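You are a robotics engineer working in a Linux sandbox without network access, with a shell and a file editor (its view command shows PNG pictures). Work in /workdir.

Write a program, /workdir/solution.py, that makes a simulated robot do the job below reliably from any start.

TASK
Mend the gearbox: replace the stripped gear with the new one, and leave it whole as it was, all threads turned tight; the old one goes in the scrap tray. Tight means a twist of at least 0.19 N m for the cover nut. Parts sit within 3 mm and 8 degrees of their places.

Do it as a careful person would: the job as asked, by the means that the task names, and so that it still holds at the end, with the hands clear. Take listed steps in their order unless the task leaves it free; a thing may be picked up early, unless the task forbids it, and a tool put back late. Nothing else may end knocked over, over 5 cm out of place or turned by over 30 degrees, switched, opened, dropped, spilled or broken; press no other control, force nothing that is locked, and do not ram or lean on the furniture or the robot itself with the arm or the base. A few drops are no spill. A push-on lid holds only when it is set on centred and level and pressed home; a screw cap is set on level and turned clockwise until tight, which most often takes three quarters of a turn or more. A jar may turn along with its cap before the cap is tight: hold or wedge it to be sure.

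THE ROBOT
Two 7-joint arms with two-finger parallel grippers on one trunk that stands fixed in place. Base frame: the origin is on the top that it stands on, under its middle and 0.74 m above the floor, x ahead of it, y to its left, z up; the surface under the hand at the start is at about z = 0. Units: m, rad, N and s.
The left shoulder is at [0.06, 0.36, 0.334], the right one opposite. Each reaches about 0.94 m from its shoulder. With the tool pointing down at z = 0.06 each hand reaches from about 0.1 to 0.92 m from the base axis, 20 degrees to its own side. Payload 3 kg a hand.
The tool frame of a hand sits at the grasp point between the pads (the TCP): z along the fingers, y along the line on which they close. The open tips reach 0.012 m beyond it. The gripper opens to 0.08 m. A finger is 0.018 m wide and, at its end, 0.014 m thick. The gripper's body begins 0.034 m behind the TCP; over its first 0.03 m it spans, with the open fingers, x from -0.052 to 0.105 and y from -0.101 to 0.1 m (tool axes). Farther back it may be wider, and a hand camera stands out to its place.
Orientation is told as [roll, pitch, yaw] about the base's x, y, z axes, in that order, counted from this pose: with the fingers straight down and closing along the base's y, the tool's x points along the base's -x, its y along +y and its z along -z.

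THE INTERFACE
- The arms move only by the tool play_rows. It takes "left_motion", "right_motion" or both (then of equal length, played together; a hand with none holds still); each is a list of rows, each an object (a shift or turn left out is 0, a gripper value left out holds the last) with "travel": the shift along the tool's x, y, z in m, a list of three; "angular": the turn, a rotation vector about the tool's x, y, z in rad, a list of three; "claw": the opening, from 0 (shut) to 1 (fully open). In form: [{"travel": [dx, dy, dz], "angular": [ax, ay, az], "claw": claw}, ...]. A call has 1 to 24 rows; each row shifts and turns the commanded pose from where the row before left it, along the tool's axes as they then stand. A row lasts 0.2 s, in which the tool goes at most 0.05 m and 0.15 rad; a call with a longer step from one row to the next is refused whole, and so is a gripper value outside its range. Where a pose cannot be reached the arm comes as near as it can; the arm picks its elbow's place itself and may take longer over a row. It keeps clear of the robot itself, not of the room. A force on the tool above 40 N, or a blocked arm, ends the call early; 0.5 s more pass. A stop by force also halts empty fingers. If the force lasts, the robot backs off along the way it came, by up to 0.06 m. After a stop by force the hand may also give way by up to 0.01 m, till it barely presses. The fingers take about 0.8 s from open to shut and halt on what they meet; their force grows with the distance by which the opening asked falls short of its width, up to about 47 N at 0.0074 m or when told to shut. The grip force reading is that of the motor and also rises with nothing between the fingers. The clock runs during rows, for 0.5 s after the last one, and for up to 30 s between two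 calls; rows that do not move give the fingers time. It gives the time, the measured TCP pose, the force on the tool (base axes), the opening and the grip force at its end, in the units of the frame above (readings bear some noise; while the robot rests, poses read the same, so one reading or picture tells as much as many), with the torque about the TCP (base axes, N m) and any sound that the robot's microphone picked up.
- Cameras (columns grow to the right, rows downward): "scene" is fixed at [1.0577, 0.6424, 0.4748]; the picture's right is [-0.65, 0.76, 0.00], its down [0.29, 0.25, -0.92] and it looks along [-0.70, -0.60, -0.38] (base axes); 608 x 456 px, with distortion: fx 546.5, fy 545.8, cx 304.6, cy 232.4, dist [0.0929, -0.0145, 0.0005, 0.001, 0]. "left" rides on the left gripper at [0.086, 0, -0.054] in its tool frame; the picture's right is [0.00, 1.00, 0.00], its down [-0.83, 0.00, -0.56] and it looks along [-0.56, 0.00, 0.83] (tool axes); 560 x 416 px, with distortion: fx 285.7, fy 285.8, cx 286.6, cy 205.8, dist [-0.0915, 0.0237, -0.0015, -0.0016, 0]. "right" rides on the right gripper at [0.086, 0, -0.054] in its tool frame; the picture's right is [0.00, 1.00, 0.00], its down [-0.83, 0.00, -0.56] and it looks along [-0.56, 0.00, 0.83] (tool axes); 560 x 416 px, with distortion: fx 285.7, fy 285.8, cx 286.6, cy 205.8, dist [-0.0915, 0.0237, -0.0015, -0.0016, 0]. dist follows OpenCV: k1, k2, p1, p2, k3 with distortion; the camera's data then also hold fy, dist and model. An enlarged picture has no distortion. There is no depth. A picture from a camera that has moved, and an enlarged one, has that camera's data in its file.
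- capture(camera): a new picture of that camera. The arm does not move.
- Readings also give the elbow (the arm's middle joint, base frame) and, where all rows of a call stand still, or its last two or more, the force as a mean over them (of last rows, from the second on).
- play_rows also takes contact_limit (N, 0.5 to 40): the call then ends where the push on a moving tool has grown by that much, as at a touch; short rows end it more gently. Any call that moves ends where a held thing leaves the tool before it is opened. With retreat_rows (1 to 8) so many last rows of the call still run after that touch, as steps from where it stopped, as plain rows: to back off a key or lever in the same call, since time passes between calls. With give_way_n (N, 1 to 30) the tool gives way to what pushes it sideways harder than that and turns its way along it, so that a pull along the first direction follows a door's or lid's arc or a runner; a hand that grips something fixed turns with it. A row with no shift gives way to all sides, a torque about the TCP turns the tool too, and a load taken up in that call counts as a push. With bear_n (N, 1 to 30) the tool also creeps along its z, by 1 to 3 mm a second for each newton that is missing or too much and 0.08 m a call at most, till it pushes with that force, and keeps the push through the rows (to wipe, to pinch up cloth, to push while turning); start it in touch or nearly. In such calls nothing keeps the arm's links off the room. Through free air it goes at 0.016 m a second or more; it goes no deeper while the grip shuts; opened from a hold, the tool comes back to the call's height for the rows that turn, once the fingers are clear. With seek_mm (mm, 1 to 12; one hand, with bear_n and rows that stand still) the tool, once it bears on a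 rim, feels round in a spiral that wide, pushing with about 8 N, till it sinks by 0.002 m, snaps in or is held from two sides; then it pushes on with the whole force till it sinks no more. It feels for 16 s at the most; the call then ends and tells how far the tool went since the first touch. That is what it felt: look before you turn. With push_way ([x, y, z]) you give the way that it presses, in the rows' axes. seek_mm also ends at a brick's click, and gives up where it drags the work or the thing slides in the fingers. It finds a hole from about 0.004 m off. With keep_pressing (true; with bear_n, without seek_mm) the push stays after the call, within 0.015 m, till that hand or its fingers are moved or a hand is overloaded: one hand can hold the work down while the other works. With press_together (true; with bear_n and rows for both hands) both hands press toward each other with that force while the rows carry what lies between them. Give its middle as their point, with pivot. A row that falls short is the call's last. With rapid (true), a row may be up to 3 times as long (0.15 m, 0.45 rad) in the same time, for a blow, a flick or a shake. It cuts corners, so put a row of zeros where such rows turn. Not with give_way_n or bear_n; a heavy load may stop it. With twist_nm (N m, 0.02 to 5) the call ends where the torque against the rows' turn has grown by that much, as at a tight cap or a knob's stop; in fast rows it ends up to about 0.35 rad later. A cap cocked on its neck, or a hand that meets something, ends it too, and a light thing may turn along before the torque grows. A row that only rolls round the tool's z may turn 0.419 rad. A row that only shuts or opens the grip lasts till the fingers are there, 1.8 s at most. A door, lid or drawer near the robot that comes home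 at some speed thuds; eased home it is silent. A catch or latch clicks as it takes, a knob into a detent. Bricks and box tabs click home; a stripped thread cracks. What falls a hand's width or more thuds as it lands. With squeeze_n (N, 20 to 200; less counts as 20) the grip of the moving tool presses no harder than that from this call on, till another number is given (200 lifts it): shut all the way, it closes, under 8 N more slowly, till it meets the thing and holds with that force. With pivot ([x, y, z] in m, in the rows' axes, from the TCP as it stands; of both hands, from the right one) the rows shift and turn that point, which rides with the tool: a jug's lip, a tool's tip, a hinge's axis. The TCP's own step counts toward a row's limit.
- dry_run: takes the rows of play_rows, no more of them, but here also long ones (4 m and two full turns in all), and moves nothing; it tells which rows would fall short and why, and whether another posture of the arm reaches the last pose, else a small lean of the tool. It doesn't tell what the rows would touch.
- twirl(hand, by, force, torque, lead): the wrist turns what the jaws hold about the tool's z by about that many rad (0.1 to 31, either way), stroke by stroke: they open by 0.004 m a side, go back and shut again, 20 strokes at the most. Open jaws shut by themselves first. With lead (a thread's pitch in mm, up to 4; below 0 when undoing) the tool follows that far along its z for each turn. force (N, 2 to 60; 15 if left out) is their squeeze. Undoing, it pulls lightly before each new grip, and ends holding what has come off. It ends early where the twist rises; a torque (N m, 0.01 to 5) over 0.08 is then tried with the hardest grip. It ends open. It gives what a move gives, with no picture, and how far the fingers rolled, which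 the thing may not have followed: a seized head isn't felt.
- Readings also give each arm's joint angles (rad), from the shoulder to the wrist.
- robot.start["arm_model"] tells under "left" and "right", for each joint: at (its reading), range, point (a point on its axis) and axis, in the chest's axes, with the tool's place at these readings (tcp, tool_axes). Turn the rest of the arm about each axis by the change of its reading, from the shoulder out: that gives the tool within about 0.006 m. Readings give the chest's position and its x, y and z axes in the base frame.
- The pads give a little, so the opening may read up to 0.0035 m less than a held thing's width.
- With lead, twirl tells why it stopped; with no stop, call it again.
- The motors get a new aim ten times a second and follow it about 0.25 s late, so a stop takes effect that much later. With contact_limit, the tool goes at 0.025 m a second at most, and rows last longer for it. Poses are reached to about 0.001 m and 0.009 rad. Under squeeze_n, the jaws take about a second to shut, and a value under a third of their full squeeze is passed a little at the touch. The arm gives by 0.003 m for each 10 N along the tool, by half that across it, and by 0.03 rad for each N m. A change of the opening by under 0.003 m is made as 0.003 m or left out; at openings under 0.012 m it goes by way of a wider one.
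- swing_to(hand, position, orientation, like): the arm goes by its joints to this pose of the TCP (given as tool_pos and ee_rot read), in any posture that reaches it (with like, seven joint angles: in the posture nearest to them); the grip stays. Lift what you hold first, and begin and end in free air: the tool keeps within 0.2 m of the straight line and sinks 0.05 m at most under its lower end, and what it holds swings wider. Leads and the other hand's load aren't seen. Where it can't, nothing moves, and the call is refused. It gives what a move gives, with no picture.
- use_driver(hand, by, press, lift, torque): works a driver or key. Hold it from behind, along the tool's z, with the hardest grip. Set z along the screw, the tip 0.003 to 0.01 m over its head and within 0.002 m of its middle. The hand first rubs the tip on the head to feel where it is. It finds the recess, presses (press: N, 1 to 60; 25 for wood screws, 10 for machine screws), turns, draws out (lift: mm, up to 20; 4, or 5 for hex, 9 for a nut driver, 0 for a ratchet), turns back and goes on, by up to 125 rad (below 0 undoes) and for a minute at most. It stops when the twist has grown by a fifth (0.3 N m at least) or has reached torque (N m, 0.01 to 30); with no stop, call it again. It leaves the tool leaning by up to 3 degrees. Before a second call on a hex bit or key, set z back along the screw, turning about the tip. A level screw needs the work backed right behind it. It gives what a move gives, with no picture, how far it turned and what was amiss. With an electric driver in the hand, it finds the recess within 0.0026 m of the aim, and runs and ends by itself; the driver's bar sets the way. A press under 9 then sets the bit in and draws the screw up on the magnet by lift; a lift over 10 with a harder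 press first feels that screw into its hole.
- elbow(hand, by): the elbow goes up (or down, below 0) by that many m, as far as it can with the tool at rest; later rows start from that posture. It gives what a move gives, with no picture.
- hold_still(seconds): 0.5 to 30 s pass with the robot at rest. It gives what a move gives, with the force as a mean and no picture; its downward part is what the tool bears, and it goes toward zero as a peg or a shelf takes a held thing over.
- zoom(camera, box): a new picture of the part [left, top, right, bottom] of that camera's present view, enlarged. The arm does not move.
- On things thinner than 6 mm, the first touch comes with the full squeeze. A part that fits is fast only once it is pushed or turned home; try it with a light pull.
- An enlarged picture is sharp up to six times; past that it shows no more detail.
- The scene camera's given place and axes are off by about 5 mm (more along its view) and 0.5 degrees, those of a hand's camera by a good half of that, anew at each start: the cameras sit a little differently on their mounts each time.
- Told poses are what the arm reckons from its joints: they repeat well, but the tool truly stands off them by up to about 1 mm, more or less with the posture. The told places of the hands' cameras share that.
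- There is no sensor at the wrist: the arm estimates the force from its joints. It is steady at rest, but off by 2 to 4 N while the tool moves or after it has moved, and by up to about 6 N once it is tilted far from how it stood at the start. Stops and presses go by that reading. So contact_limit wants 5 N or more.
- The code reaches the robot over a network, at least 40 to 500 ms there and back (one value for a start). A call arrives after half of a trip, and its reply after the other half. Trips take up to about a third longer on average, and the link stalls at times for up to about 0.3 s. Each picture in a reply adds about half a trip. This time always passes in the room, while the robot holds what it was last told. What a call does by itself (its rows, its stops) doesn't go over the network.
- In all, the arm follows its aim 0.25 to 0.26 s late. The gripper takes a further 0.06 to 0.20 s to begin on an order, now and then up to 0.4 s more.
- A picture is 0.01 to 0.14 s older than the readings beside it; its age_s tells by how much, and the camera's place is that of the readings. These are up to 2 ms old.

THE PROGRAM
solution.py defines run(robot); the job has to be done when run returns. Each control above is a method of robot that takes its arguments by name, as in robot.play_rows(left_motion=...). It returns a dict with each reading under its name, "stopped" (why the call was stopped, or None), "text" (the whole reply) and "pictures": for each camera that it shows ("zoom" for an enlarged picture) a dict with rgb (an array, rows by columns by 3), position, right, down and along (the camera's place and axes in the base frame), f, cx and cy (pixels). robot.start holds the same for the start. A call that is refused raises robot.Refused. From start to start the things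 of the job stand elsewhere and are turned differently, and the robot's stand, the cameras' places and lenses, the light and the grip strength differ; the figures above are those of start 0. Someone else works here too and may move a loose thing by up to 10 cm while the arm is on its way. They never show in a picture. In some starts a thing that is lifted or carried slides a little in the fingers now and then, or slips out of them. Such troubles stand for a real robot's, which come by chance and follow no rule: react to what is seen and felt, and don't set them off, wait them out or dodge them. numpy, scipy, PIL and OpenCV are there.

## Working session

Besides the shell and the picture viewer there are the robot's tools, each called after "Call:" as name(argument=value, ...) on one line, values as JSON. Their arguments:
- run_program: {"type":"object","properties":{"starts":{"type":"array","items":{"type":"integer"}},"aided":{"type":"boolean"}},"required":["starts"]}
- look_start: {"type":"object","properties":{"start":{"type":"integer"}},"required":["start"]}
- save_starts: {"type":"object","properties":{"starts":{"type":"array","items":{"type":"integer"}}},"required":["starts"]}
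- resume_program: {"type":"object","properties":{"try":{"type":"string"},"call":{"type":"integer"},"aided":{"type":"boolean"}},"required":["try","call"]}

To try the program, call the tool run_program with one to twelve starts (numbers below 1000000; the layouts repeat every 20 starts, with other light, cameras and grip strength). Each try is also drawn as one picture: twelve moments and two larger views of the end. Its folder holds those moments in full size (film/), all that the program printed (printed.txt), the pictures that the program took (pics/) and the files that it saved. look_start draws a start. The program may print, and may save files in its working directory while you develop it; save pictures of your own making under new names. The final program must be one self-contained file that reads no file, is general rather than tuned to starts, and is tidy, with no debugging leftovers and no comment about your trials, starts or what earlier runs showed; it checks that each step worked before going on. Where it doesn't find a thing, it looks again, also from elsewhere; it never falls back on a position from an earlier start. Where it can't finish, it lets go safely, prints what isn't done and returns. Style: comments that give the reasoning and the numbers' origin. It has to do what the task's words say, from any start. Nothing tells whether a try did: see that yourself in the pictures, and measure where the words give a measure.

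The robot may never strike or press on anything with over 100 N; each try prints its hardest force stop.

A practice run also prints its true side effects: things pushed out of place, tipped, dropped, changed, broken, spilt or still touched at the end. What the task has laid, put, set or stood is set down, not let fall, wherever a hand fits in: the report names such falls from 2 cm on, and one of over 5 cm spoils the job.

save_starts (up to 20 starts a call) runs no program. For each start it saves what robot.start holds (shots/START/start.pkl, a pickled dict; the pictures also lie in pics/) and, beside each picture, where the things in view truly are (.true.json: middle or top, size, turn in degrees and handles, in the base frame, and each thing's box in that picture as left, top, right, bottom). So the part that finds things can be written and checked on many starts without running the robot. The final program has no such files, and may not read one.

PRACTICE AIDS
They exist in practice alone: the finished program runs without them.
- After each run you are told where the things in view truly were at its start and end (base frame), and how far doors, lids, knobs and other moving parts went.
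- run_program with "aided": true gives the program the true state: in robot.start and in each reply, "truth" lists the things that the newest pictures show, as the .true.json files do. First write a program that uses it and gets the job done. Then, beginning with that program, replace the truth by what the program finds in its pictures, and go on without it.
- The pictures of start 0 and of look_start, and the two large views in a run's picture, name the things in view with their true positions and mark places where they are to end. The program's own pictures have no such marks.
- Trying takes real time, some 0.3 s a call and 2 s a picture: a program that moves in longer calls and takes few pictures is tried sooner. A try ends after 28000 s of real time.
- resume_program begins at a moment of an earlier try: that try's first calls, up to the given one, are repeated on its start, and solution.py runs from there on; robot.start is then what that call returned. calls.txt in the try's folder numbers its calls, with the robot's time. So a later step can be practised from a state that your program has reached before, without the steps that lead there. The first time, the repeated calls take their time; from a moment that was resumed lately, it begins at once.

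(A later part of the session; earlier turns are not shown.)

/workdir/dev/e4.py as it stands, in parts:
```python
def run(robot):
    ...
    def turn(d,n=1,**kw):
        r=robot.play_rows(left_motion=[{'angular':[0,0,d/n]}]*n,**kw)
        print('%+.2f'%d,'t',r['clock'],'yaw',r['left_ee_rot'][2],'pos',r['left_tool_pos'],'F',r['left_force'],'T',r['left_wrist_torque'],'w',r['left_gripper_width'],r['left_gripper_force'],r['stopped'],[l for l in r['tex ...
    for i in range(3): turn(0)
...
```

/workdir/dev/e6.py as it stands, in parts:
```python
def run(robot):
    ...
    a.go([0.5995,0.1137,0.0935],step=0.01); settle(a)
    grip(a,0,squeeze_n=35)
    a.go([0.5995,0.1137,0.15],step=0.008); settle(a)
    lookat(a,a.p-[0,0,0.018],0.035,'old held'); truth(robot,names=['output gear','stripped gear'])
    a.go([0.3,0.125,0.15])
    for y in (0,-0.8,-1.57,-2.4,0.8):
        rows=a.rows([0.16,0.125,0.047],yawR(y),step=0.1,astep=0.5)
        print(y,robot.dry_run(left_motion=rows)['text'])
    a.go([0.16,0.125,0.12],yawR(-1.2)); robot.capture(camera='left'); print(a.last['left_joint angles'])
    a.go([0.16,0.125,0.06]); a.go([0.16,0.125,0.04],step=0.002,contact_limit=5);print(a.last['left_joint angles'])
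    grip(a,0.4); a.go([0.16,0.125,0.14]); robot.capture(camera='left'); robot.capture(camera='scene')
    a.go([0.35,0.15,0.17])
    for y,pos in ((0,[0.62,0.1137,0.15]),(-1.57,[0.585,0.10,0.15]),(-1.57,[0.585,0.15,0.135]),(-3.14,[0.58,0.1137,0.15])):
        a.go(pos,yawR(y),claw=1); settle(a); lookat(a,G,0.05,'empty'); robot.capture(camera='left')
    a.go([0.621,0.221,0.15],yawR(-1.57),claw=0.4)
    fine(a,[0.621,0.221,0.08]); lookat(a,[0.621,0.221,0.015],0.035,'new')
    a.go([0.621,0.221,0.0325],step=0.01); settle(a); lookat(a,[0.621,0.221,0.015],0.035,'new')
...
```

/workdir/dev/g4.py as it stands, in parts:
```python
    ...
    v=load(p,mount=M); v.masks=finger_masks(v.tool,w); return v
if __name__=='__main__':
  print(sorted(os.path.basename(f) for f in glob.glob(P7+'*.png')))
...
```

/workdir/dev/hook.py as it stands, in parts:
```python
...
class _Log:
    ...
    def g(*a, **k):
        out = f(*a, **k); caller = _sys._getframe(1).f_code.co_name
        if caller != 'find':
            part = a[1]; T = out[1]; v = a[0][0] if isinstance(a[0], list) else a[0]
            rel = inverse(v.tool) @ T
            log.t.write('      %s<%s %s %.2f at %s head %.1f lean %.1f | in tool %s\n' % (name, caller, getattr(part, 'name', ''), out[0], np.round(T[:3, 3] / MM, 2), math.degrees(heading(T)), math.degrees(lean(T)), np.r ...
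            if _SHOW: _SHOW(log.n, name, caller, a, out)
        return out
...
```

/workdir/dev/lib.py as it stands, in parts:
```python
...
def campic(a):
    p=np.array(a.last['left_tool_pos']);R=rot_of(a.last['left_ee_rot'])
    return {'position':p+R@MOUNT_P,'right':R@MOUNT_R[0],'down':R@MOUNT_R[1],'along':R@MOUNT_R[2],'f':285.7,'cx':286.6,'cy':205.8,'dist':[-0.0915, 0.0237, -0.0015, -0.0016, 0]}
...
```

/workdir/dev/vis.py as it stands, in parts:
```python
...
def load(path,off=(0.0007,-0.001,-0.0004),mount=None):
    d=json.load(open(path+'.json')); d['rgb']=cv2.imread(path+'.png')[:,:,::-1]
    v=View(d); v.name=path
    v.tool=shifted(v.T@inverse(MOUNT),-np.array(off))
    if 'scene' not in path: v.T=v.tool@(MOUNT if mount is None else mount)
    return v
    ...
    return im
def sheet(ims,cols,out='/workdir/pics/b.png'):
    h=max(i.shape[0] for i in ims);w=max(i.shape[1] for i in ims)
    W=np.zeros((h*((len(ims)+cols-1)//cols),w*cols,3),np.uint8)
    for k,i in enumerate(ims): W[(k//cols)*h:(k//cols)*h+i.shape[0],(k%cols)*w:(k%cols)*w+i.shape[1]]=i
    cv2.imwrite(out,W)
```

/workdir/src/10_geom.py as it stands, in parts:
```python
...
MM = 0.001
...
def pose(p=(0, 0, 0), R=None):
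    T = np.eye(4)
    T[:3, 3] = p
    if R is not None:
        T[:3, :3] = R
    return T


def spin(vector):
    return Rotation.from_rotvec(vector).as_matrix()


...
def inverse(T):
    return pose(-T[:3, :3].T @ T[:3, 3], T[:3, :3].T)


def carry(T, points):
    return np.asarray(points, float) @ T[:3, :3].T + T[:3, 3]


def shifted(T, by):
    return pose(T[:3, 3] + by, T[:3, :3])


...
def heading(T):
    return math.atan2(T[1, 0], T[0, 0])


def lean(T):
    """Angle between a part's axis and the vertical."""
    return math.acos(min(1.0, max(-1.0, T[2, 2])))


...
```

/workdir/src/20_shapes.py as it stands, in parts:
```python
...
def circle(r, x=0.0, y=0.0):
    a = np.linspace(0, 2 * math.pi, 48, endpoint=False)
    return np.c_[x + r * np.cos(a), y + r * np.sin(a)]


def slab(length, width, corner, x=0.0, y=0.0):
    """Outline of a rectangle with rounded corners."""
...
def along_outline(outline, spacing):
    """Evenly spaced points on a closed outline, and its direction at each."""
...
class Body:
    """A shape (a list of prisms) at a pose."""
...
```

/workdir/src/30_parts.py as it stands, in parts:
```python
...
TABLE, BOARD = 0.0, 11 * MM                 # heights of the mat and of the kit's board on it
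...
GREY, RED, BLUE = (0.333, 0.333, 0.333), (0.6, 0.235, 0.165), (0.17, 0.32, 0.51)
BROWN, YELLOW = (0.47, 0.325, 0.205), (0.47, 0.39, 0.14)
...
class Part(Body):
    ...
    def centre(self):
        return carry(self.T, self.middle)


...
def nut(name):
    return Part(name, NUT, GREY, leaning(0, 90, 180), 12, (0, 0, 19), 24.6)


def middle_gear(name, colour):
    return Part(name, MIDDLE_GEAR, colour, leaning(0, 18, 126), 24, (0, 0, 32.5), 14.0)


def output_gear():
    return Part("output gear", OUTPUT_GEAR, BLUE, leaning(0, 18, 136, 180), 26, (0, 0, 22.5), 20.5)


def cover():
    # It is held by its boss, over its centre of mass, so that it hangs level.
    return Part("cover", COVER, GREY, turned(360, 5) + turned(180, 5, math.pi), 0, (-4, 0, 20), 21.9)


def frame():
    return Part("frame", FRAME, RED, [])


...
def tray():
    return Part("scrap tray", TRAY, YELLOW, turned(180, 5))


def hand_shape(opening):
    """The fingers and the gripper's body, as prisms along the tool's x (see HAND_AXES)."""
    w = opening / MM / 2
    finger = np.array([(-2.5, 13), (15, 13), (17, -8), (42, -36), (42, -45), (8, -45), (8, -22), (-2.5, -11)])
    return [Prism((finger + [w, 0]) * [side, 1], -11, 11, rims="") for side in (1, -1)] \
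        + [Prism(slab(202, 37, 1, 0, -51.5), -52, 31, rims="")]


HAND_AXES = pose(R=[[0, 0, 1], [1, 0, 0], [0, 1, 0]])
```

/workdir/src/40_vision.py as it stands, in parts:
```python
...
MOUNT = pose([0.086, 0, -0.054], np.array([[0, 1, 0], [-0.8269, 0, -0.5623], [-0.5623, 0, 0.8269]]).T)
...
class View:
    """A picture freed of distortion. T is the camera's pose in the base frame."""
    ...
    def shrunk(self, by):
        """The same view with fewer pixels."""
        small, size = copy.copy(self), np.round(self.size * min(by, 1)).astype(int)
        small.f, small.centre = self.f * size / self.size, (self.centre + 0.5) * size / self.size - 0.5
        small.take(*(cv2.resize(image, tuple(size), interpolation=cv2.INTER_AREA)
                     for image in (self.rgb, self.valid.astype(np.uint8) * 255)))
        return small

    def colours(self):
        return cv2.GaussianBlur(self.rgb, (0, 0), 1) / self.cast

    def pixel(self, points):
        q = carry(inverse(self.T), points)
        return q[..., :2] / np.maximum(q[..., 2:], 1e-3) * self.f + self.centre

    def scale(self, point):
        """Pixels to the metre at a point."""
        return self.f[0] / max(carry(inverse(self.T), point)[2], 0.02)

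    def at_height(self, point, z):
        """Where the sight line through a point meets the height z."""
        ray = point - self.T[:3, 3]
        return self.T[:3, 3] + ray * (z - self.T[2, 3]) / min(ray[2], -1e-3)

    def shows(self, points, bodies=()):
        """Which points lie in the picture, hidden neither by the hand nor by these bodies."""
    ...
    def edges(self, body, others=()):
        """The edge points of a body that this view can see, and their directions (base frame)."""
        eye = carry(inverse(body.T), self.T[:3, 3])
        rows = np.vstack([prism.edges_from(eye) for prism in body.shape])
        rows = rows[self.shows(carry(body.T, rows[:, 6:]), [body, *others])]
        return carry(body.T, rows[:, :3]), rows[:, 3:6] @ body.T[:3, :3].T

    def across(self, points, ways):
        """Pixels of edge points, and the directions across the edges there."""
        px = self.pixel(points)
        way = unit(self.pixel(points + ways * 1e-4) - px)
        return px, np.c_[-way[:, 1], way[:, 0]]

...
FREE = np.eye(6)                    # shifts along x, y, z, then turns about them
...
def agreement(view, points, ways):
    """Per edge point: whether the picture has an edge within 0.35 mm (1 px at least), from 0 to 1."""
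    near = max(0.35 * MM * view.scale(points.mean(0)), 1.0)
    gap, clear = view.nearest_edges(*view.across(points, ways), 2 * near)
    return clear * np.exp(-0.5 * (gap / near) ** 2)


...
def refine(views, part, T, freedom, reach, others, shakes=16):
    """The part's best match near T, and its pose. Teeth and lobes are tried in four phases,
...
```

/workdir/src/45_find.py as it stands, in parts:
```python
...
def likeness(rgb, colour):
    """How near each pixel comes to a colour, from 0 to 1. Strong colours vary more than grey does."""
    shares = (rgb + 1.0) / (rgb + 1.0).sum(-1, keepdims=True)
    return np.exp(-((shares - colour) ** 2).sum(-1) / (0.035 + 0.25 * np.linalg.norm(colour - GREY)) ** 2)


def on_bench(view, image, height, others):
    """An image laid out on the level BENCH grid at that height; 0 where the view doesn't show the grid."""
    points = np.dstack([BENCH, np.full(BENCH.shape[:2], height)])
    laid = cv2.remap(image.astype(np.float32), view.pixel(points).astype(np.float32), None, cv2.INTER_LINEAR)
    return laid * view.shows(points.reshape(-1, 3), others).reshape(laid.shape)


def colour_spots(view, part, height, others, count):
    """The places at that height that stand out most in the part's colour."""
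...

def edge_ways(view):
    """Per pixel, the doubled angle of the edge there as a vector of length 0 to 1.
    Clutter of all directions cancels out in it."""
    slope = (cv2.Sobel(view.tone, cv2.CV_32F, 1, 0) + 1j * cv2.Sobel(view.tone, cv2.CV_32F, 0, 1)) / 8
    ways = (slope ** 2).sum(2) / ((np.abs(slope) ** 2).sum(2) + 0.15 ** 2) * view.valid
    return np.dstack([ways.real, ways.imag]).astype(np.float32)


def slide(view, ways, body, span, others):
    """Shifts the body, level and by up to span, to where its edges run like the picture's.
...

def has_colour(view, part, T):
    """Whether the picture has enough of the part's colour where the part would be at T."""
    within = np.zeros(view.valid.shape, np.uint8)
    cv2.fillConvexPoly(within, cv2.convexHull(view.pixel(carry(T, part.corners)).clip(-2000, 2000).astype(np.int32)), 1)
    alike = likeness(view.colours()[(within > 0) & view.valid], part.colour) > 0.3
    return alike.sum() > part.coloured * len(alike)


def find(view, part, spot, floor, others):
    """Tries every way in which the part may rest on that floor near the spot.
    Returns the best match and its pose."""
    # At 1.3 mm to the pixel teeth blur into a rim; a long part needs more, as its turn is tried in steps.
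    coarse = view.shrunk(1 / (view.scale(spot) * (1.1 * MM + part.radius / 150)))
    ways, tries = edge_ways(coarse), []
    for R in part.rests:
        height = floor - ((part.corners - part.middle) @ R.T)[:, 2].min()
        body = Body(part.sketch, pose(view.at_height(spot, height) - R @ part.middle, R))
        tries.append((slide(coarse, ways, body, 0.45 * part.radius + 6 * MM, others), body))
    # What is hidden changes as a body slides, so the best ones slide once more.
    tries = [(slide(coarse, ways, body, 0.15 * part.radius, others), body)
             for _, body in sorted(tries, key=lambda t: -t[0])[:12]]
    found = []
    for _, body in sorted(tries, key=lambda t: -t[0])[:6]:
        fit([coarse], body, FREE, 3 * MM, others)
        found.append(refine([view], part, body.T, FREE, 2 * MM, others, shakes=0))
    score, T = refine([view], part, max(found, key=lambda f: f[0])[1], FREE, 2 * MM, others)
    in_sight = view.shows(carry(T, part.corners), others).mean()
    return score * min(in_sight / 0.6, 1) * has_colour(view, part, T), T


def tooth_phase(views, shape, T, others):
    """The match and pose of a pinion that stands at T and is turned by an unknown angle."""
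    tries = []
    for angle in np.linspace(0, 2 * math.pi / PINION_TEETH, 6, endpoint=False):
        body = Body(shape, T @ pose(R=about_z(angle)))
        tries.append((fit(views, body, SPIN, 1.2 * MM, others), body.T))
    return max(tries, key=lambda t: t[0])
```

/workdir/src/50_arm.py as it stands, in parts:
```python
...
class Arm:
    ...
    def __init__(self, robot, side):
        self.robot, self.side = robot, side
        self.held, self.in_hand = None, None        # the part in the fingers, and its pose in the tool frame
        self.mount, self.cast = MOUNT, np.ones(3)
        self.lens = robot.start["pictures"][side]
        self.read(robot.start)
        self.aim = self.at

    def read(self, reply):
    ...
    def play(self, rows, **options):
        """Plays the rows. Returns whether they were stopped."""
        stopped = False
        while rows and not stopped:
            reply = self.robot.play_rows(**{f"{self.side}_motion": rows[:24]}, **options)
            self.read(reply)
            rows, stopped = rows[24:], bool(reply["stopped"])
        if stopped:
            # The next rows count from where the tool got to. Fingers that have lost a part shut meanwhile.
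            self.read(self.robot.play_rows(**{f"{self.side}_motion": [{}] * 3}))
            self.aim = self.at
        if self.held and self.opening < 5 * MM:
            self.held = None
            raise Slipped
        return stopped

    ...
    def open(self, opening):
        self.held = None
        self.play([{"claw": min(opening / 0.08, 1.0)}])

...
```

```bash
cd /workdir; cat > dev/lg.py <<'E'
import json, glob, os, sys, pickle, time
for p in sorted(glob.glob('/workdir/src/*.py')): exec(compile(open(p).read(),p,'exec'))
np.set_printoptions(precision=4,suppress=True,linewidth=200)
def records(run):
    out=[]
    with open(glob.glob(f'/workdir/runs/{run}*/log.pkl')[0],'rb') as f:
        while True:
            try: out.append(pickle.load(f))
            except EOFError: return out
def reading(L,n):
    while 'clock' not in L[n][2] or L[n][0]=='play_rows' and 'left_tool_pos' not in L[n][2]: n-=1
    return L[n][2]
def view(L,n,mount=None,cam=None):
    pics=L[n][2]['pictures']; d=dict(pics[cam] if cam else list(pics.values())[0]); d['rgb']=cv2.imdecode(np.frombuffer(d['rgb'],np.uint8),1)
    v=View(d); r=reading(L,n); v.name=str(n)
    if cam!='scene':
        v.told=v.T
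        v.tool=pose(r['left_tool_pos'],v.tool[:3,:3]); v.T=v.tool@(MOUNT if mount is None else mount)
        v.masks=[Body(hand_shape(r['left_gripper_width']),v.tool@HAND_AXES)]
    return v
def overlay(v,bodies=(),s=1,others=(),text=''):
    im=cv2.resize(v.rgb[:,:,::-1],None,fx=s,fy=s,interpolation=cv2.INTER_CUBIC).copy()
    for b in bodies:
        p,w=v.edges(b,[o for o in [*bodies,*others] if o is not b])
        if not len(p): continue
        a=agreement(v,p,w)
        for (x,y),q in zip((v.pixel(p)+0.5)*s-0.5,a): cv2.circle(im,(int(x*16),int(y*16)),14,(0,255,0) if q>0.4 else (255,0,255),-1,cv2.LINE_AA,4)
    cv2.putText(im,getattr(v,'name','')+' '+text,(3,14),0,0.5,(0,255,255))
    return im
def sheet(ims,cols,out='/workdir/pics/b.png'):
    h=max(i.shape[0] for i in ims);w=max(i.shape[1] for i in ims)
    W=np.zeros((h*((len(ims)+cols-1)//cols),w*cols,3),np.uint8)
    for k,i in enumerate(ims): W[(k//cols)*h:(k//cols)*h+i.shape[0],(k%cols)*w:(k%cols)*w+i.shape[1]]=i
    cv2.imwrite(out,W)
def show(T): return '%s head %.2f lean %.1f'%(np.round(T[:3,3]/MM,2),math.degrees(heading(T)),math.degrees(lean(T)))
if __name__=='__main__':
    L=records(sys.argv[1]); sheet([overlay(view(L,int(n))) for n in sys.argv[3:]],int(sys.argv[2]))
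E
python3 dev/lg.py 010 3 3 5 7 15 16 17 25 32 34
```

```text
(no output)
```

View /workdir/pics/b.png

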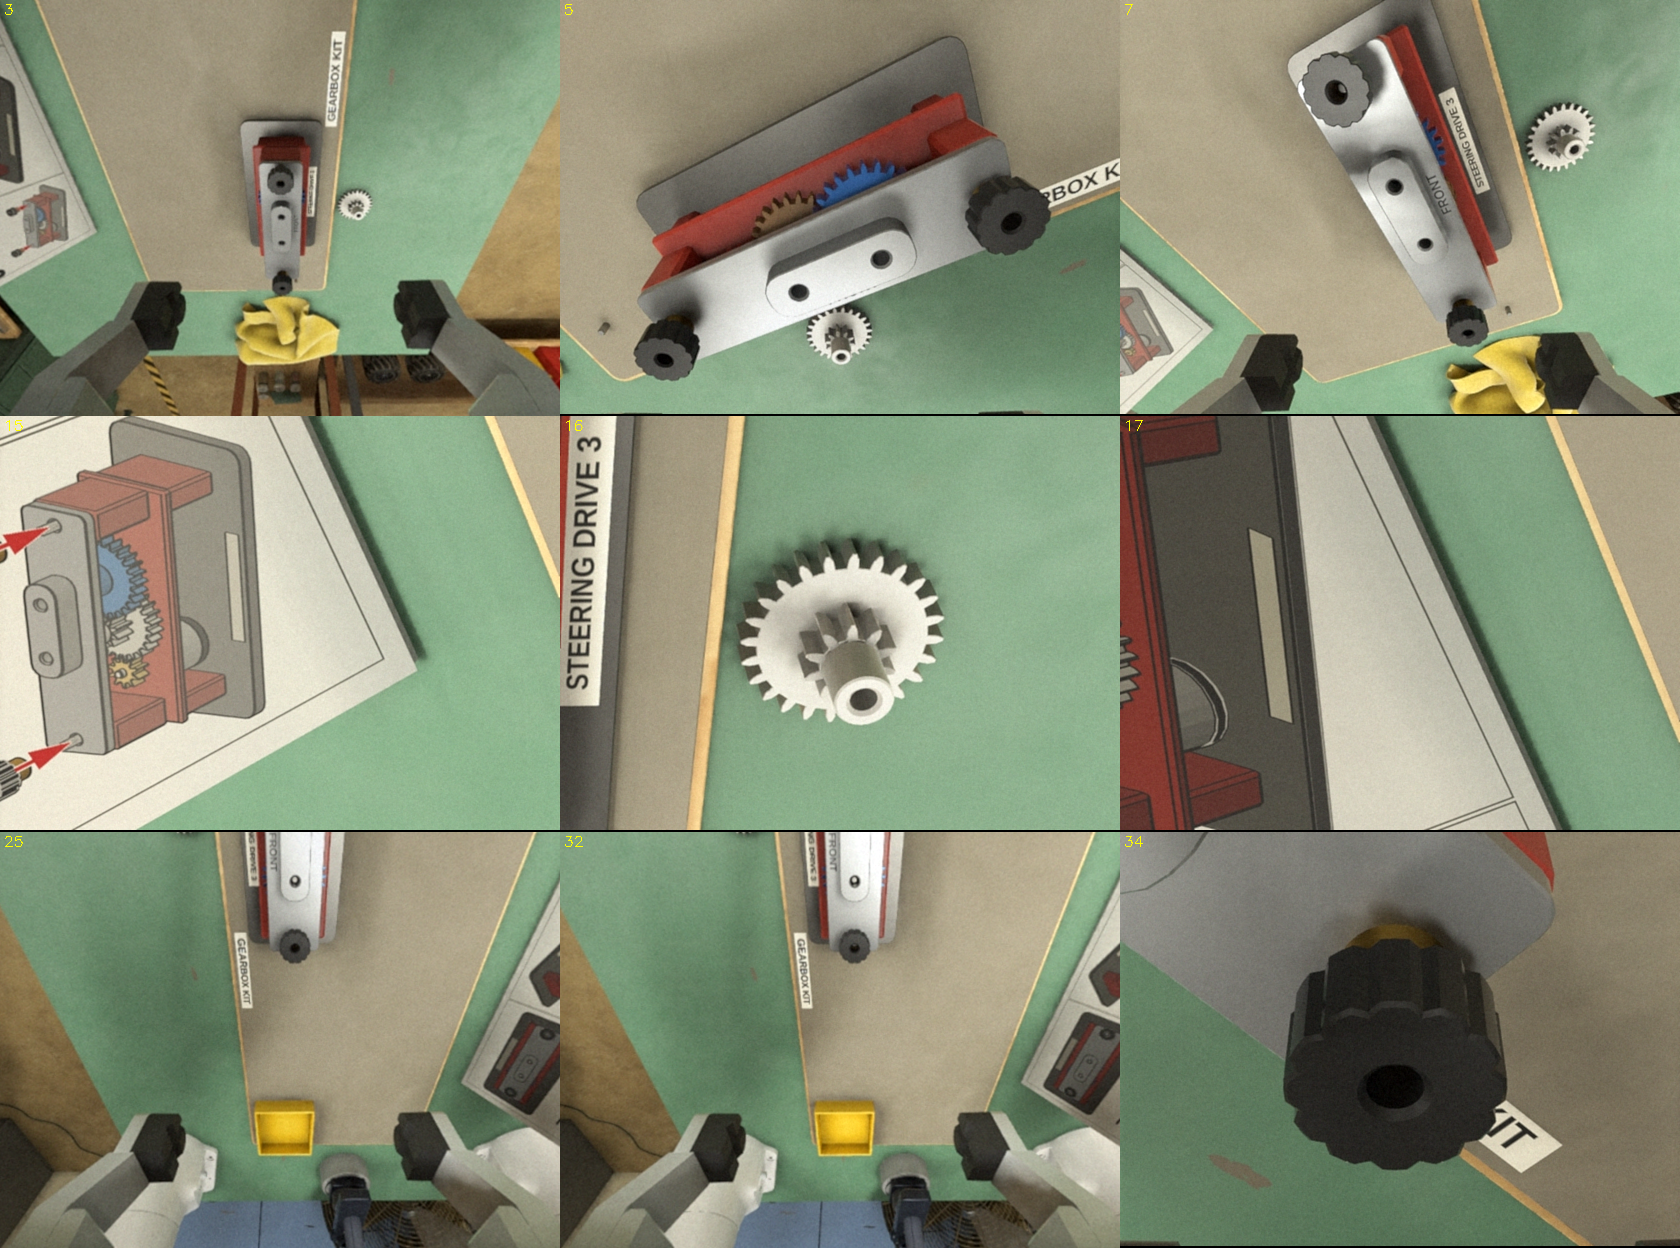

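```bash
cd /workdir; cat > dev/t3.py <<'E'
exec(open('/workdir/dev/lg.py').read().split("if __name__")[0])
L=records('010')
for n in (2,4,6,8,10,37,38,39,40,66,67,83,84,85): print(n,L[n][2]['left_joint angles'])
M=MOUNT@pose(np.array([-1.0,1.9,-4.3])*MM,spin([0,0.0009,0.0054]))
v=view(L,16,M); g=middle_gear('n',GREY)
spot=np.array([0.622,0.222,0.022])
coarse = v.shrunk(1 / (v.scale(spot) * (1.1 * MM + g.radius / 150)))
print(coarse.size)
ways=edge_ways(coarse); tries=[]
for R in g.rests:
    height = 0.0055 - ((g.corners - g.middle) @ R.T)[:, 2].min()
    body = Body(g.sketch, pose(v.at_height(spot, height) - R @ g.middle, R))
    tries.append((slide(coarse, ways, body, 0.45 * g.radius + 6 * MM, []), body))
for s,b in sorted(tries,key=lambda t:-t[0])[:12]: print('%.3f'%s,show(b.T))
print(tries[0][0],show(tries[0][1].T))
s,T=refine([v],g,pose([0.621,0.221,0]),FREE,2*MM,[]); print(s,show(T))
print(find(v,g,spot,0.0055,[])[0])
sheet([overlay(coarse,[tries[0][1]],5),overlay(v,[Body(g.shape,T)],1)],2)
E
python3 dev/t3.py
```

```text
2 [0.232, -0.187, 0.29, 2.36, 0.065, 0.962, 0.482]
4 [0.22, 0.281, 0.223, 2.066, -0.082, 0.808, 1.632]
6 [0.042, 0.295, 0.407, 2.072, -0.159, 0.799, 0.115]
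8 [-0.19, 0.339, 0.651, 2.066, -0.278, 0.817, -1.384]
10 [-0.414, 0.426, 0.895, 2.053, -0.445, 0.866, -2.854]
37 [-0.009, 0.307, 0.487, 2.323, -0.281, 0.559, -3.22]
38 [0.812, 0.279, -0.297, 2.33, 0.155, 0.552, 1.716]
39 [0.812, 0.279, -0.297, 2.33, 0.155, 0.552, 1.719]
40 [-0.014, 0.304, 0.492, 2.327, -0.271, 0.555, -3.229]
66 [0.759, 0.251, -0.251, 2.328, 0.112, 0.574, 1.745]
67 [0.759, 0.246, -0.253, 2.328, 0.105, 0.578, 1.744]
83 [0.152, 0.6, 0.257, 1.803, -0.202, 0.768, -3.293]
84 [0.984, 0.714, -0.672, 1.782, 0.576, 0.85, 1.466]
85 [0.984, 0.712, -0.672, 1.782, 0.574, 0.85, 1.466]
[106  78]
0.450 [610.49 220.17  13.21] head -160.00 lean 18.0
0.408 [600.57 217.95  30.68] head 156.00 lean 126.0
0.397 [604.49 208.09  30.68] head -108.00 lean 126.0
0.396 [601.04 215.14  30.68] head -132.00 lean 126.0
0.389 [600.57 215.44  30.68] head -156.00 lean 126.0
0.379 [600.82 211.04  30.68] head 180.00 lean 126.0
0.375 [610.49 212.39  13.21] head 160.00 lean 18.0
0.357 [601.04 216.84  30.68] head 132.00 lean 126.0
0.346 [618.12 208.27  13.21] head 120.00 lean 18.0
0.346 [606.81 221.46  13.21] head -120.00 lean 18.0
0.346 [603.31 218.4   13.21] head 0.00 lean 18.0
0.343 [604.51 210.84  13.21] head 40.00 lean 18.0
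0.3386954015055648 [609.13 213.45   5.5 ] head 0.00 lean 0.0
0.8030062600629803 [621.77 221.61  -0.37] head 0.33 lean 0.2
0.24161637147384896
```

View /workdir/pics/b.png

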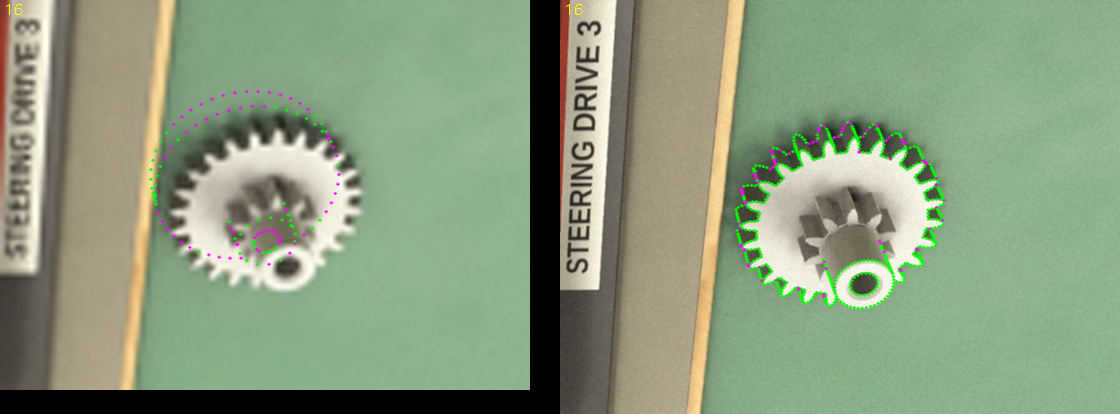

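```bash
cd /workdir; cat dev/t1.py dev/t2.py; for r in runs/00[2-8]*; do echo $r; ls $r/pics | grep png | tr '\n' ' '; echo; done; cat shots/1/pics/*left.true.json 2>/dev/null | head -c 1200; ls shots/1 shots/1/pics
```

```text
exec(open('/workdir/dev/vis.py').read())
import time
ims=[]
for n in map(int,sys.argv[2:]):
    t={x['name']:x for x in json.load(open(f'shots/{n}/pics/000_scene.true.json'))['things']}
    v=load(f'shots/{n}/pics/000_'+sys.argv[1],off=(0,0,0))
    if sys.argv[1]!='scene': v.masks=[Body(hand_shape(0.08),v.tool@HAND_AXES)]
    box=gearbox(); t0=time.time()
    s,box.T=find(v,box,colour_spots(v,box,0.06,[],1)[0],BOARD,[])
    if box.T is None: print(n,'no box'); continue
    print(n,'box %.2f'%s,(box.T[:3,3]-np.array(t['gearbox frame']['centre'])+[0,0,0.051])/MM,'%.1f'%math.degrees(heading(box.T)),'%.1fs'%(time.time()-t0))
    ims.append(overlay(v,[box],1))
sheet(ims,4)
exec(open('/workdir/dev/vis.py').read())
import time
M=MOUNT@pose(np.array([-0.98,1.88,-4.29])*MM,spin([0,0.0009,0.0054]))
def L(p,w):
    v=load('/workdir/runs/'+p,mount=M); v.masks=[Body(hand_shape(w*MM),v.tool@HAND_AXES)]; v.cast=np.array([1.01,1.016,0.973]); return v
ims=[]
for p,w,part,fl in [('002_start0/pics/012_zoom',80,middle_gear('n',GREY),0.005),('008_start0/pics/251_zoom',32,middle_gear('n',GREY),0.005),('008_start0/pics/200_zoom',40,output_gear(),0.005),
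  ('007_start0/pics/131_zoom',48,nut('n'),0.005),('007_start0/pics/133_left',48,nut('n'),0.005),('007_start0/pics/155_left',40,nut('n'),0.005),('007_start0/pics/155_left',40,cover(),0.005),('008_start0/pics/227_left',32,tray(),0.011),('008_start0/pics/227_left',32,middle_gear('o',BROWN),0.015),('008_start0/pics/227_left',32,nut('n'),0.005),('008_start0/pics/227_left',32,middle_gear('n',GREY),0.005),('008_start0/pics/227_left',32,cover(),0.005)]:
    v=L(p,w); t0=time.time(); sp=colour_spots(v,part,fl+0.012,[],3)
    r=[find(v,part,s,fl,[]) for s in sp]
    print(p,part.name,[(np.round(a[:2],3).tolist(),round(s,2)) for a,(s,T) in zip(sp,r)],'%.1fs'%(time.time()-t0))
    s,part.T=max(r+[(0,None)],key=lambda x:x[0])
    if part.T is not None: print('    ',part.T[:3,3]/MM,round(math.degrees(lean(part.T))),round(math.degrees(heading(part.T))))
    ims.append(overlay(v,[part]*(part.T is not None),0.9))
sheet(ims,4,'/workdir/pics/a.png')
runs/002_start0
000_left.png 000_right.png 000_scene.png 001_zoom.png 002_zoom.png 004_zoom.png 007_left.png 009_left.png 011_left.png 012_zoom.png 015_left.png 018_left.png 
runs/003_start0
000_left.png 000_right.png 000_scene.png 004_left.png 006_left.png 007_zoom.png 009_left.png 010_scene.png 013_scene.png 016_scene.png 019_scene.png 022_scene.png 025_scene.png 028_scene.png 029_zoom.png 030_left.png 
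runs/004_start0
031_left.png 035_scene.png 038_scene.png 
runs/005_start0
040_scene.png 041_zoom.png 042_zoom.png 044_scene.png 045_zoom.png 046_zoom.png 049_scene.png 050_zoom.png 051_zoom.png 054_scene.png 057_scene.png 060_scene.png 063_scene.png 064_zoom.png 065_zoom.png 
runs/006_start0
000_left.png 000_right.png 000_scene.png 026_scene.png 040_scene.png 045_scene.png 050_scene.png 055_scene.png 
runs/007_start0
000_left.png 000_right.png 000_scene.png 060_scene.png 061_zoom.png 067_zoom.png 069_left.png 125_scene.png 126_zoom.png 131_zoom.png 133_left.png 140_left.png 142_left.png 144_left.png 147_left.png 148_zoom.png 149_scene.png 155_left.png 159_left.png 160_zoom.png 161_scene.png 
runs/008_start0
162_scene.png 165_zoom.png 166_left.png 169_zoom.png 170_left.png 173_zoom.png 174_left.png 178_zoom.png 179_left.png 187_zoom.png 192_zoom.png 193_scene.png 200_zoom.png 207_zoom.png 213_zoom.png 214_scene.png 222_left.png 227_left.png 228_scene.png 232_zoom.png 233_left.png 236_zoom.png 237_left.png 240_zoom.png 241_left.png 245_zoom.png 246_left.png 251_zoom.png 254_zoom.png 258_zoom.png 263_left.png 265_scene.png 266_zoom.png 
{"time_s": 0.0, "things": [{"name": "new gear", "centre": [0.784, 0.217, 0.022], "size": [0.051, 0.051, 0.034], "yaw": -166.0, "tilt": 13, "foot_top_z": [-0.001, 0.046], "box": [207, 228, 237, 256]}, {"name": "output gear", "centre": [0.563, 0.113, 0.083], "size": [0.055, 0.055, 0.025], "yaw": 180.0, "tilt": 0, "foot_top_z": [0.071, 0.095], "box": [103, 110, 130, 155]}, {"name": "gearbox cover", "centre": [0.59, 0.113, 0.106], "size": [0.168, 0.044, 0.019], "yaw": 180.0, "tilt": 0, "foot_top_z": [0.096, 0.115], "box": [52, 86, 142, 223]}, {"name": "cover nut", "centre": [0.664, 0.113, 0.114], "size": [0.025, 0.025, 0.024], "yaw": -180.0, "tilt":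 0, "foot_top_z": [0.102, 0.126], "box": [101, 213, 127, 237]}, {"name": "cover nut", "centre": [0.516, 0.113, 0.114], "size": [0.025, 0.025, 0.024], "yaw": -180.0, "tilt": 0, "foot_top_z": [0.102, 0.126], "box": [46, 89, 83, 120]}, {"name": "stripped gear", "centre": [0.599, 0.111, 0.078], "size": [0.051, 0.047, 0.034], "yaw": 180.0, "tilt": 0, "foot_top_z": [0.061, 0.095], "box": [118, 147, 137, 178]}, {"name": "scrap tray", "top": [0.16, 0.125, 0.015], "size": [0.108, 0.088], "yaw": 180.0}, {"name": "gearbox leaflet", "centre": [0.547, -0shots/1:
pics
start.pkl

shots/1/pics:
000_left.json
000_left.png
000_left.true.json
000_right.json
000_right.png
000_right.true.json
000_scene.json
000_scene.png
000_scene.true.json
```

```bash
cd /workdir; cat > dev/t4.py <<'E'
exec(open('/workdir/dev/lg.py').read().split("if __name__")[0])
L=records('010')
M=MOUNT@pose(np.array([-1.0,1.9,-4.3])*MM,spin([0,0.0009,0.0054]))
fr=frame(); fr.T=pose([0.59,0.113,BOARD])
ring = carry(fr.T, np.c_[along_outline(slab(230, 130, 20) * MM, 5 * MM)[0]] @ np.eye(3)[:2])
ims=[]
for n in (29,32):
    v=view(L,n,M); others=[fr]; colours=v.colours()
    column, row = v.pixel(ring[v.shows(ring, others)]).astype(int).T
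    board = np.median(colours[row, column], axis=0); print(board,board/board.sum())
    smooth = np.linalg.norm(edge_ways(v), axis=2) < 0.4
    for a in (likeness(colours, board / board.sum()) > 0.5, smooth):
        ims.append(cv2.cvtColor(cv2.resize((on_bench(v,a,BOARD,others)*255).astype(np.uint8)[::-1,::-1],None,fx=1.5,fy=1.5),cv2.COLOR_GRAY2BGR))
sheet(ims,4)
E
python3 dev/t4.py
```

```text
[151. 142. 117.] [0.3683 0.3463 0.2854]
[145.5 136.  112.5] [0.3693 0.3452 0.2855]
```

View /workdir/pics/b.png

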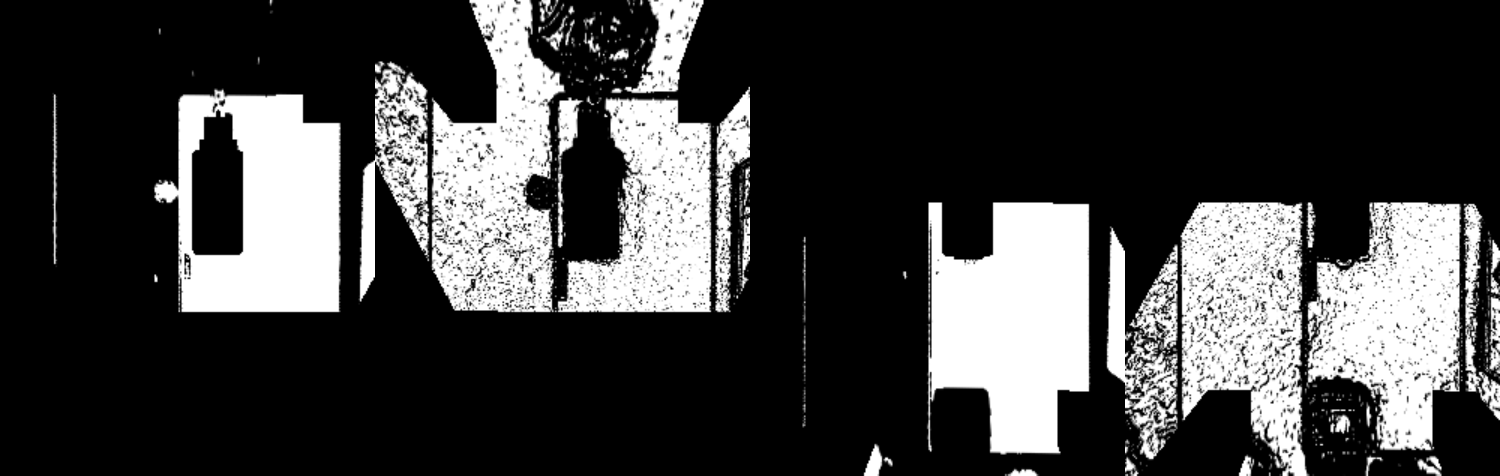

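```bash
cd /workdir; python3 - <<'E'
p='src/45_find.py'; s=open(p).read()
a=s.index("def edge_ways"); b=s.index("def has_colour")
s=s[:a]+'''def edge_ways(view, blur):
    """Per pixel, the doubled angle of the edges within about blur (px), as a vector of length 0 to 1.
    Clutter of all directions cancels out in it, and a row of teeth looks the same in any phase."""
    slope = (cv2.Sobel(view.tone, cv2.CV_32F, 1, 0) + 1j * cv2.Sobel(view.tone, cv2.CV_32F, 0, 1)) / 8
    ways = (slope ** 2).sum(2) / ((np.abs(slope) ** 2).sum(2) + 0.2 ** 2) * view.valid
    return cv2.GaussianBlur(np.dstack([ways.real, ways.imag]).astype(np.float32), (0, 0), blur)


def slide(view, ways, body, span, others):
    """Shifts the body, level and by up to span, to where its edges run like the picture's.
    Returns how well they do there."""
    points, directions = view.edges(body, others)
    if len(points) < 20:
        return 0.0
    normals = view.across(points, directions)[1]
    steps = np.linspace(-span, span, 2 * math.ceil(min(span / MM, 14)) + 1)
    shifts = np.stack(np.meshgrid(steps, steps, 0.0), -1).reshape(-1, 3)
    q = (carry(inverse(view.T), points) + (shifts @ view.T[:3, :3])[:, None]).astype(np.float32)
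    px = q[..., :2] / q[..., 2:] * view.f.astype(np.float32) + view.centre.astype(np.float32)
    merit = (cv2.remap(ways, px, None, cv2.INTER_LINEAR).view(np.complex64)[..., 0]
             @ (normals[:, 0] - 1j * normals[:, 1]) ** 2).real
    body.T = shifted(body.T, shifts[merit.argmax()])
    return merit.max() / (len(points) + 0.25 * sum(len(prism.edges) for prism in body.shape))


'''+s[b:]
a=s.index("def find("); b=s.index("def tooth_phase")
s=s[:a]+'''def find(view, part, spot, floor, others, rests=None):
    """Tries every way in which the part may rest on that floor near the spot.
    Returns the best match and its pose."""
    # The ways are tried in steps, so the larger the part, the coarser the picture has to be.
    grain = 0.4 * MM + part.radius / 100
    coarse = view.shrunk(1 / (view.scale(spot) * grain))
    ways, tries = edge_ways(coarse, 1.5 * grain * coarse.scale(spot)), []
    for R in part.rests if rests is None else rests:
        height = floor - ((part.corners - part.middle) @ R.T)[:, 2].min()
        body = Body(part.shape, pose(view.at_height(spot, height) - R @ part.middle, R))
        tries.append((slide(coarse, ways, body, 0.45 * part.radius + 6 * MM, others), body))
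    # What is hidden changes as a body slides, so the best ones slide once more.
    tries = [(slide(coarse, ways, body, 0.15 * part.radius, others), body)
             for _, body in sorted(tries, key=lambda t: -t[0])[:12]]
    found = [refine([coarse], part, body.T, FREE, 4 * grain, others, shakes=0)
             for _, body in sorted(tries, key=lambda t: -t[0])[:6]]
    found = [refine([view], part, T, FREE, 2 * MM, others, shakes=0) for _, T in sorted(found, key=lambda f: -f[0])[:3]]
    score, T = refine([view], part, max(found, key=lambda f: f[0])[1], FREE, 2 * MM, others)
    in_sight = view.shows(carry(T, part.corners), others).mean()
    return score * min(in_sight / 0.6, 1) * has_colour(view, part, T), T


'''+s[b:]
open(p,'w').write(s)
E
cat > dev/t5.py <<'E'
exec(open('/workdir/dev/lg.py').read().split("if __name__")[0])
M=MOUNT@pose(np.array([-1.0,1.9,-4.3])*MM,spin([0,0.0009,0.0054]))
def load(path,w,off=(0.0007,-0.001,-0.0004)):
    path='/workdir/runs/'+path
    d=json.load(open(path+'.json')); d['rgb']=cv2.imread(path+'.png')[:,:,::-1]
    v=View(d); v.name=path[-22:]
    v.tool=shifted(v.T@inverse(MOUNT),-np.array(off)); v.T=v.tool@M
    v.masks=[Body(hand_shape(w*MM),v.tool@HAND_AXES)]; v.cast=np.array([1.01,1.016,0.973]); return v
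L=records('010'); ims=[]
G=middle_gear('n',GREY)
for v,part,fl in [(view(L,16,M),G,0.005),(view(L,17,M),G,0.005),(view(L,15,M),G,0.005),(view(L,26,M),tray(),0.011),(view(L,77,M),nut('n'),0.005),(view(L,124,M),nut('n'),0.005)]+[(load(p,w),a,b) for p,w,a,b in [('002_start0/pics/012_zoom',80,G,0.005),('008_start0/pics/251_zoom',32,G,0.005),('008_start0/pics/200_zoom',40,output_gear(),0.005),
  ('007_start0/pics/131_zoom',48,nut('n'),0.005),('007_start0/pics/133_left',48,nut('n'),0.005),('007_start0/pics/155_left',40,nut('n'),0.005),('007_start0/pics/155_left',40,cover(),0.005),('008_start0/pics/227_left',32,middle_gear('o',BROWN),0.015),('008_start0/pics/227_left',32,G,0.005),('008_start0/pics/227_left',32,cover(),0.005)]]:
    t0=time.time(); sp=colour_spots(v,part,fl+0.012,[],3)
    r=[find(v,part,s,fl,[]) for s in sp]
    print(v.name,part.name,[(np.round(a[:2],3).tolist(),round(float(s),2)) for a,(s,T) in zip(sp,r)],'%.1fs'%(time.time()-t0))
    s,part.T=max(r+[(0,None)],key=lambda x:x[0])
    if part.T is not None: print('    ',show(part.T))
    ims.append(overlay(v,[part]*(part.T is not None),0.8,text='%.2f'%s))
sheet(ims,4)
E
python3 dev/t5.py
```

```text
16 n [([0.614, 0.22], 0.8), ([0.644, 0.16], 0.25), ([0.581, 0.16], 0.29)] 6.4s
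     [621.77 221.61  -0.36] head 0.33 lean 0.2
17 n [([0.533, -0.2], 0.64), ([0.491, -0.2], 0.6), ([0.569, -0.182], 0.05)] 6.2s
     [ 485.64 -163.21   76.24] head -125.88 lean 126.6
15 n [([0.638, -0.2], 0.39), ([0.599, -0.191], 0.28), ([0.677, -0.191], 0.32)] 6.9s
     [ 631.41 -205.63   37.17] head -166.96 lean 123.7
26 scrap tray [([0.179, 0.121], 0.79), ([0.224, 0.169], 0.64), ([0.116, 0.103], 0.79)] 5.1s
     [168.17 125.25  17.36] head 0.10 lean 0.3
77 n [([0.437, 0.067], 0.8), ([0.446, 0.046], 0.46), ([0.416, 0.076], 0.8)] 3.6s
     [419.62  60.74  12.48] head 17.49 lean 1.4
124 n [([0.458, -0.059], 0.0), ([0.479, -0.068], 0.0), ([0.449, -0.038], 0.0)] 3.2s
     [455.74 -36.9   12.26] head 76.44 lean 1.7
2_start0/pics/012_zoom n [([0.617, 0.235], 0.81), ([0.581, 0.067], 0.37), ([0.539, 0.064], 0.34)] 6.3s
     [620.85 221.36  -0.09] head 30.28 lean 0.3
8_start0/pics/251_zoom n [([0.623, 0.229], 0.86), ([0.632, 0.19], 0.6), ([0.593, 0.202], 0.51)] 6.0s
     [621.13 221.17  -0.1 ] head 30.34 lean 0.2
8_start0/pics/200_zoom output gear [([0.395, 0.259], 0.23)] 2.6s
     [410.17 268.19  20.9 ] head 50.19 lean 140.0
7_start0/pics/131_zoom n [([0.362, 0.115], 0.49), ([0.371, 0.136], 0.0), ([0.347, 0.133], 0.8)] 3.1s
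     [330.35 119.94  11.09] head 39.63 lean 0.4
7_start0/pics/133_left n [([0.425, 0.121], 0.69), ([0.347, 0.121], 0.73), ([0.479, 0.169], 0.24)] 2.6s
     [329.83 119.51  11.25] head 10.08 lean 0.3
7_start0/pics/155_left n [([0.305, 0.001], 0.55), ([0.341, 0.133], 0.74), ([0.431, -0.002], 0.44)] 2.9s
     [329.82 119.01  11.81] head 38.33 lean 1.2
7_start0/pics/155_left cover [([0.506, -0.2], 0.56), ([0.392, -0.002], 0.75), ([0.44, -0.2], 0.69)] 5.7s
     [369.38  -0.07  10.34] head 0.05 lean 0.5
8_start0/pics/227_left o [([0.17, 0.121], 0.62), ([0.188, 0.157], 0.27), ([0.146, 0.154], 0.26)] 6.7s
     [169.22 124.07  14.43] head 2.40 lean 0.4
8_start0/pics/227_left n [([0.431, 0.013], 0.11), ([0.356, 0.109], 0.0), ([0.392, 0.022], 0.56)] 5.2s
     [361.26  41.72  43.1 ] head -135.16 lean 139.3
8_start0/pics/227_left cover [([0.428, 0.019], 0.33), ([0.356, 0.103], 0.0), ([0.365, 0.037], 0.34)] 4.7s
     [379.86  -6.31   5.27] head -179.13 lean 1.6
```

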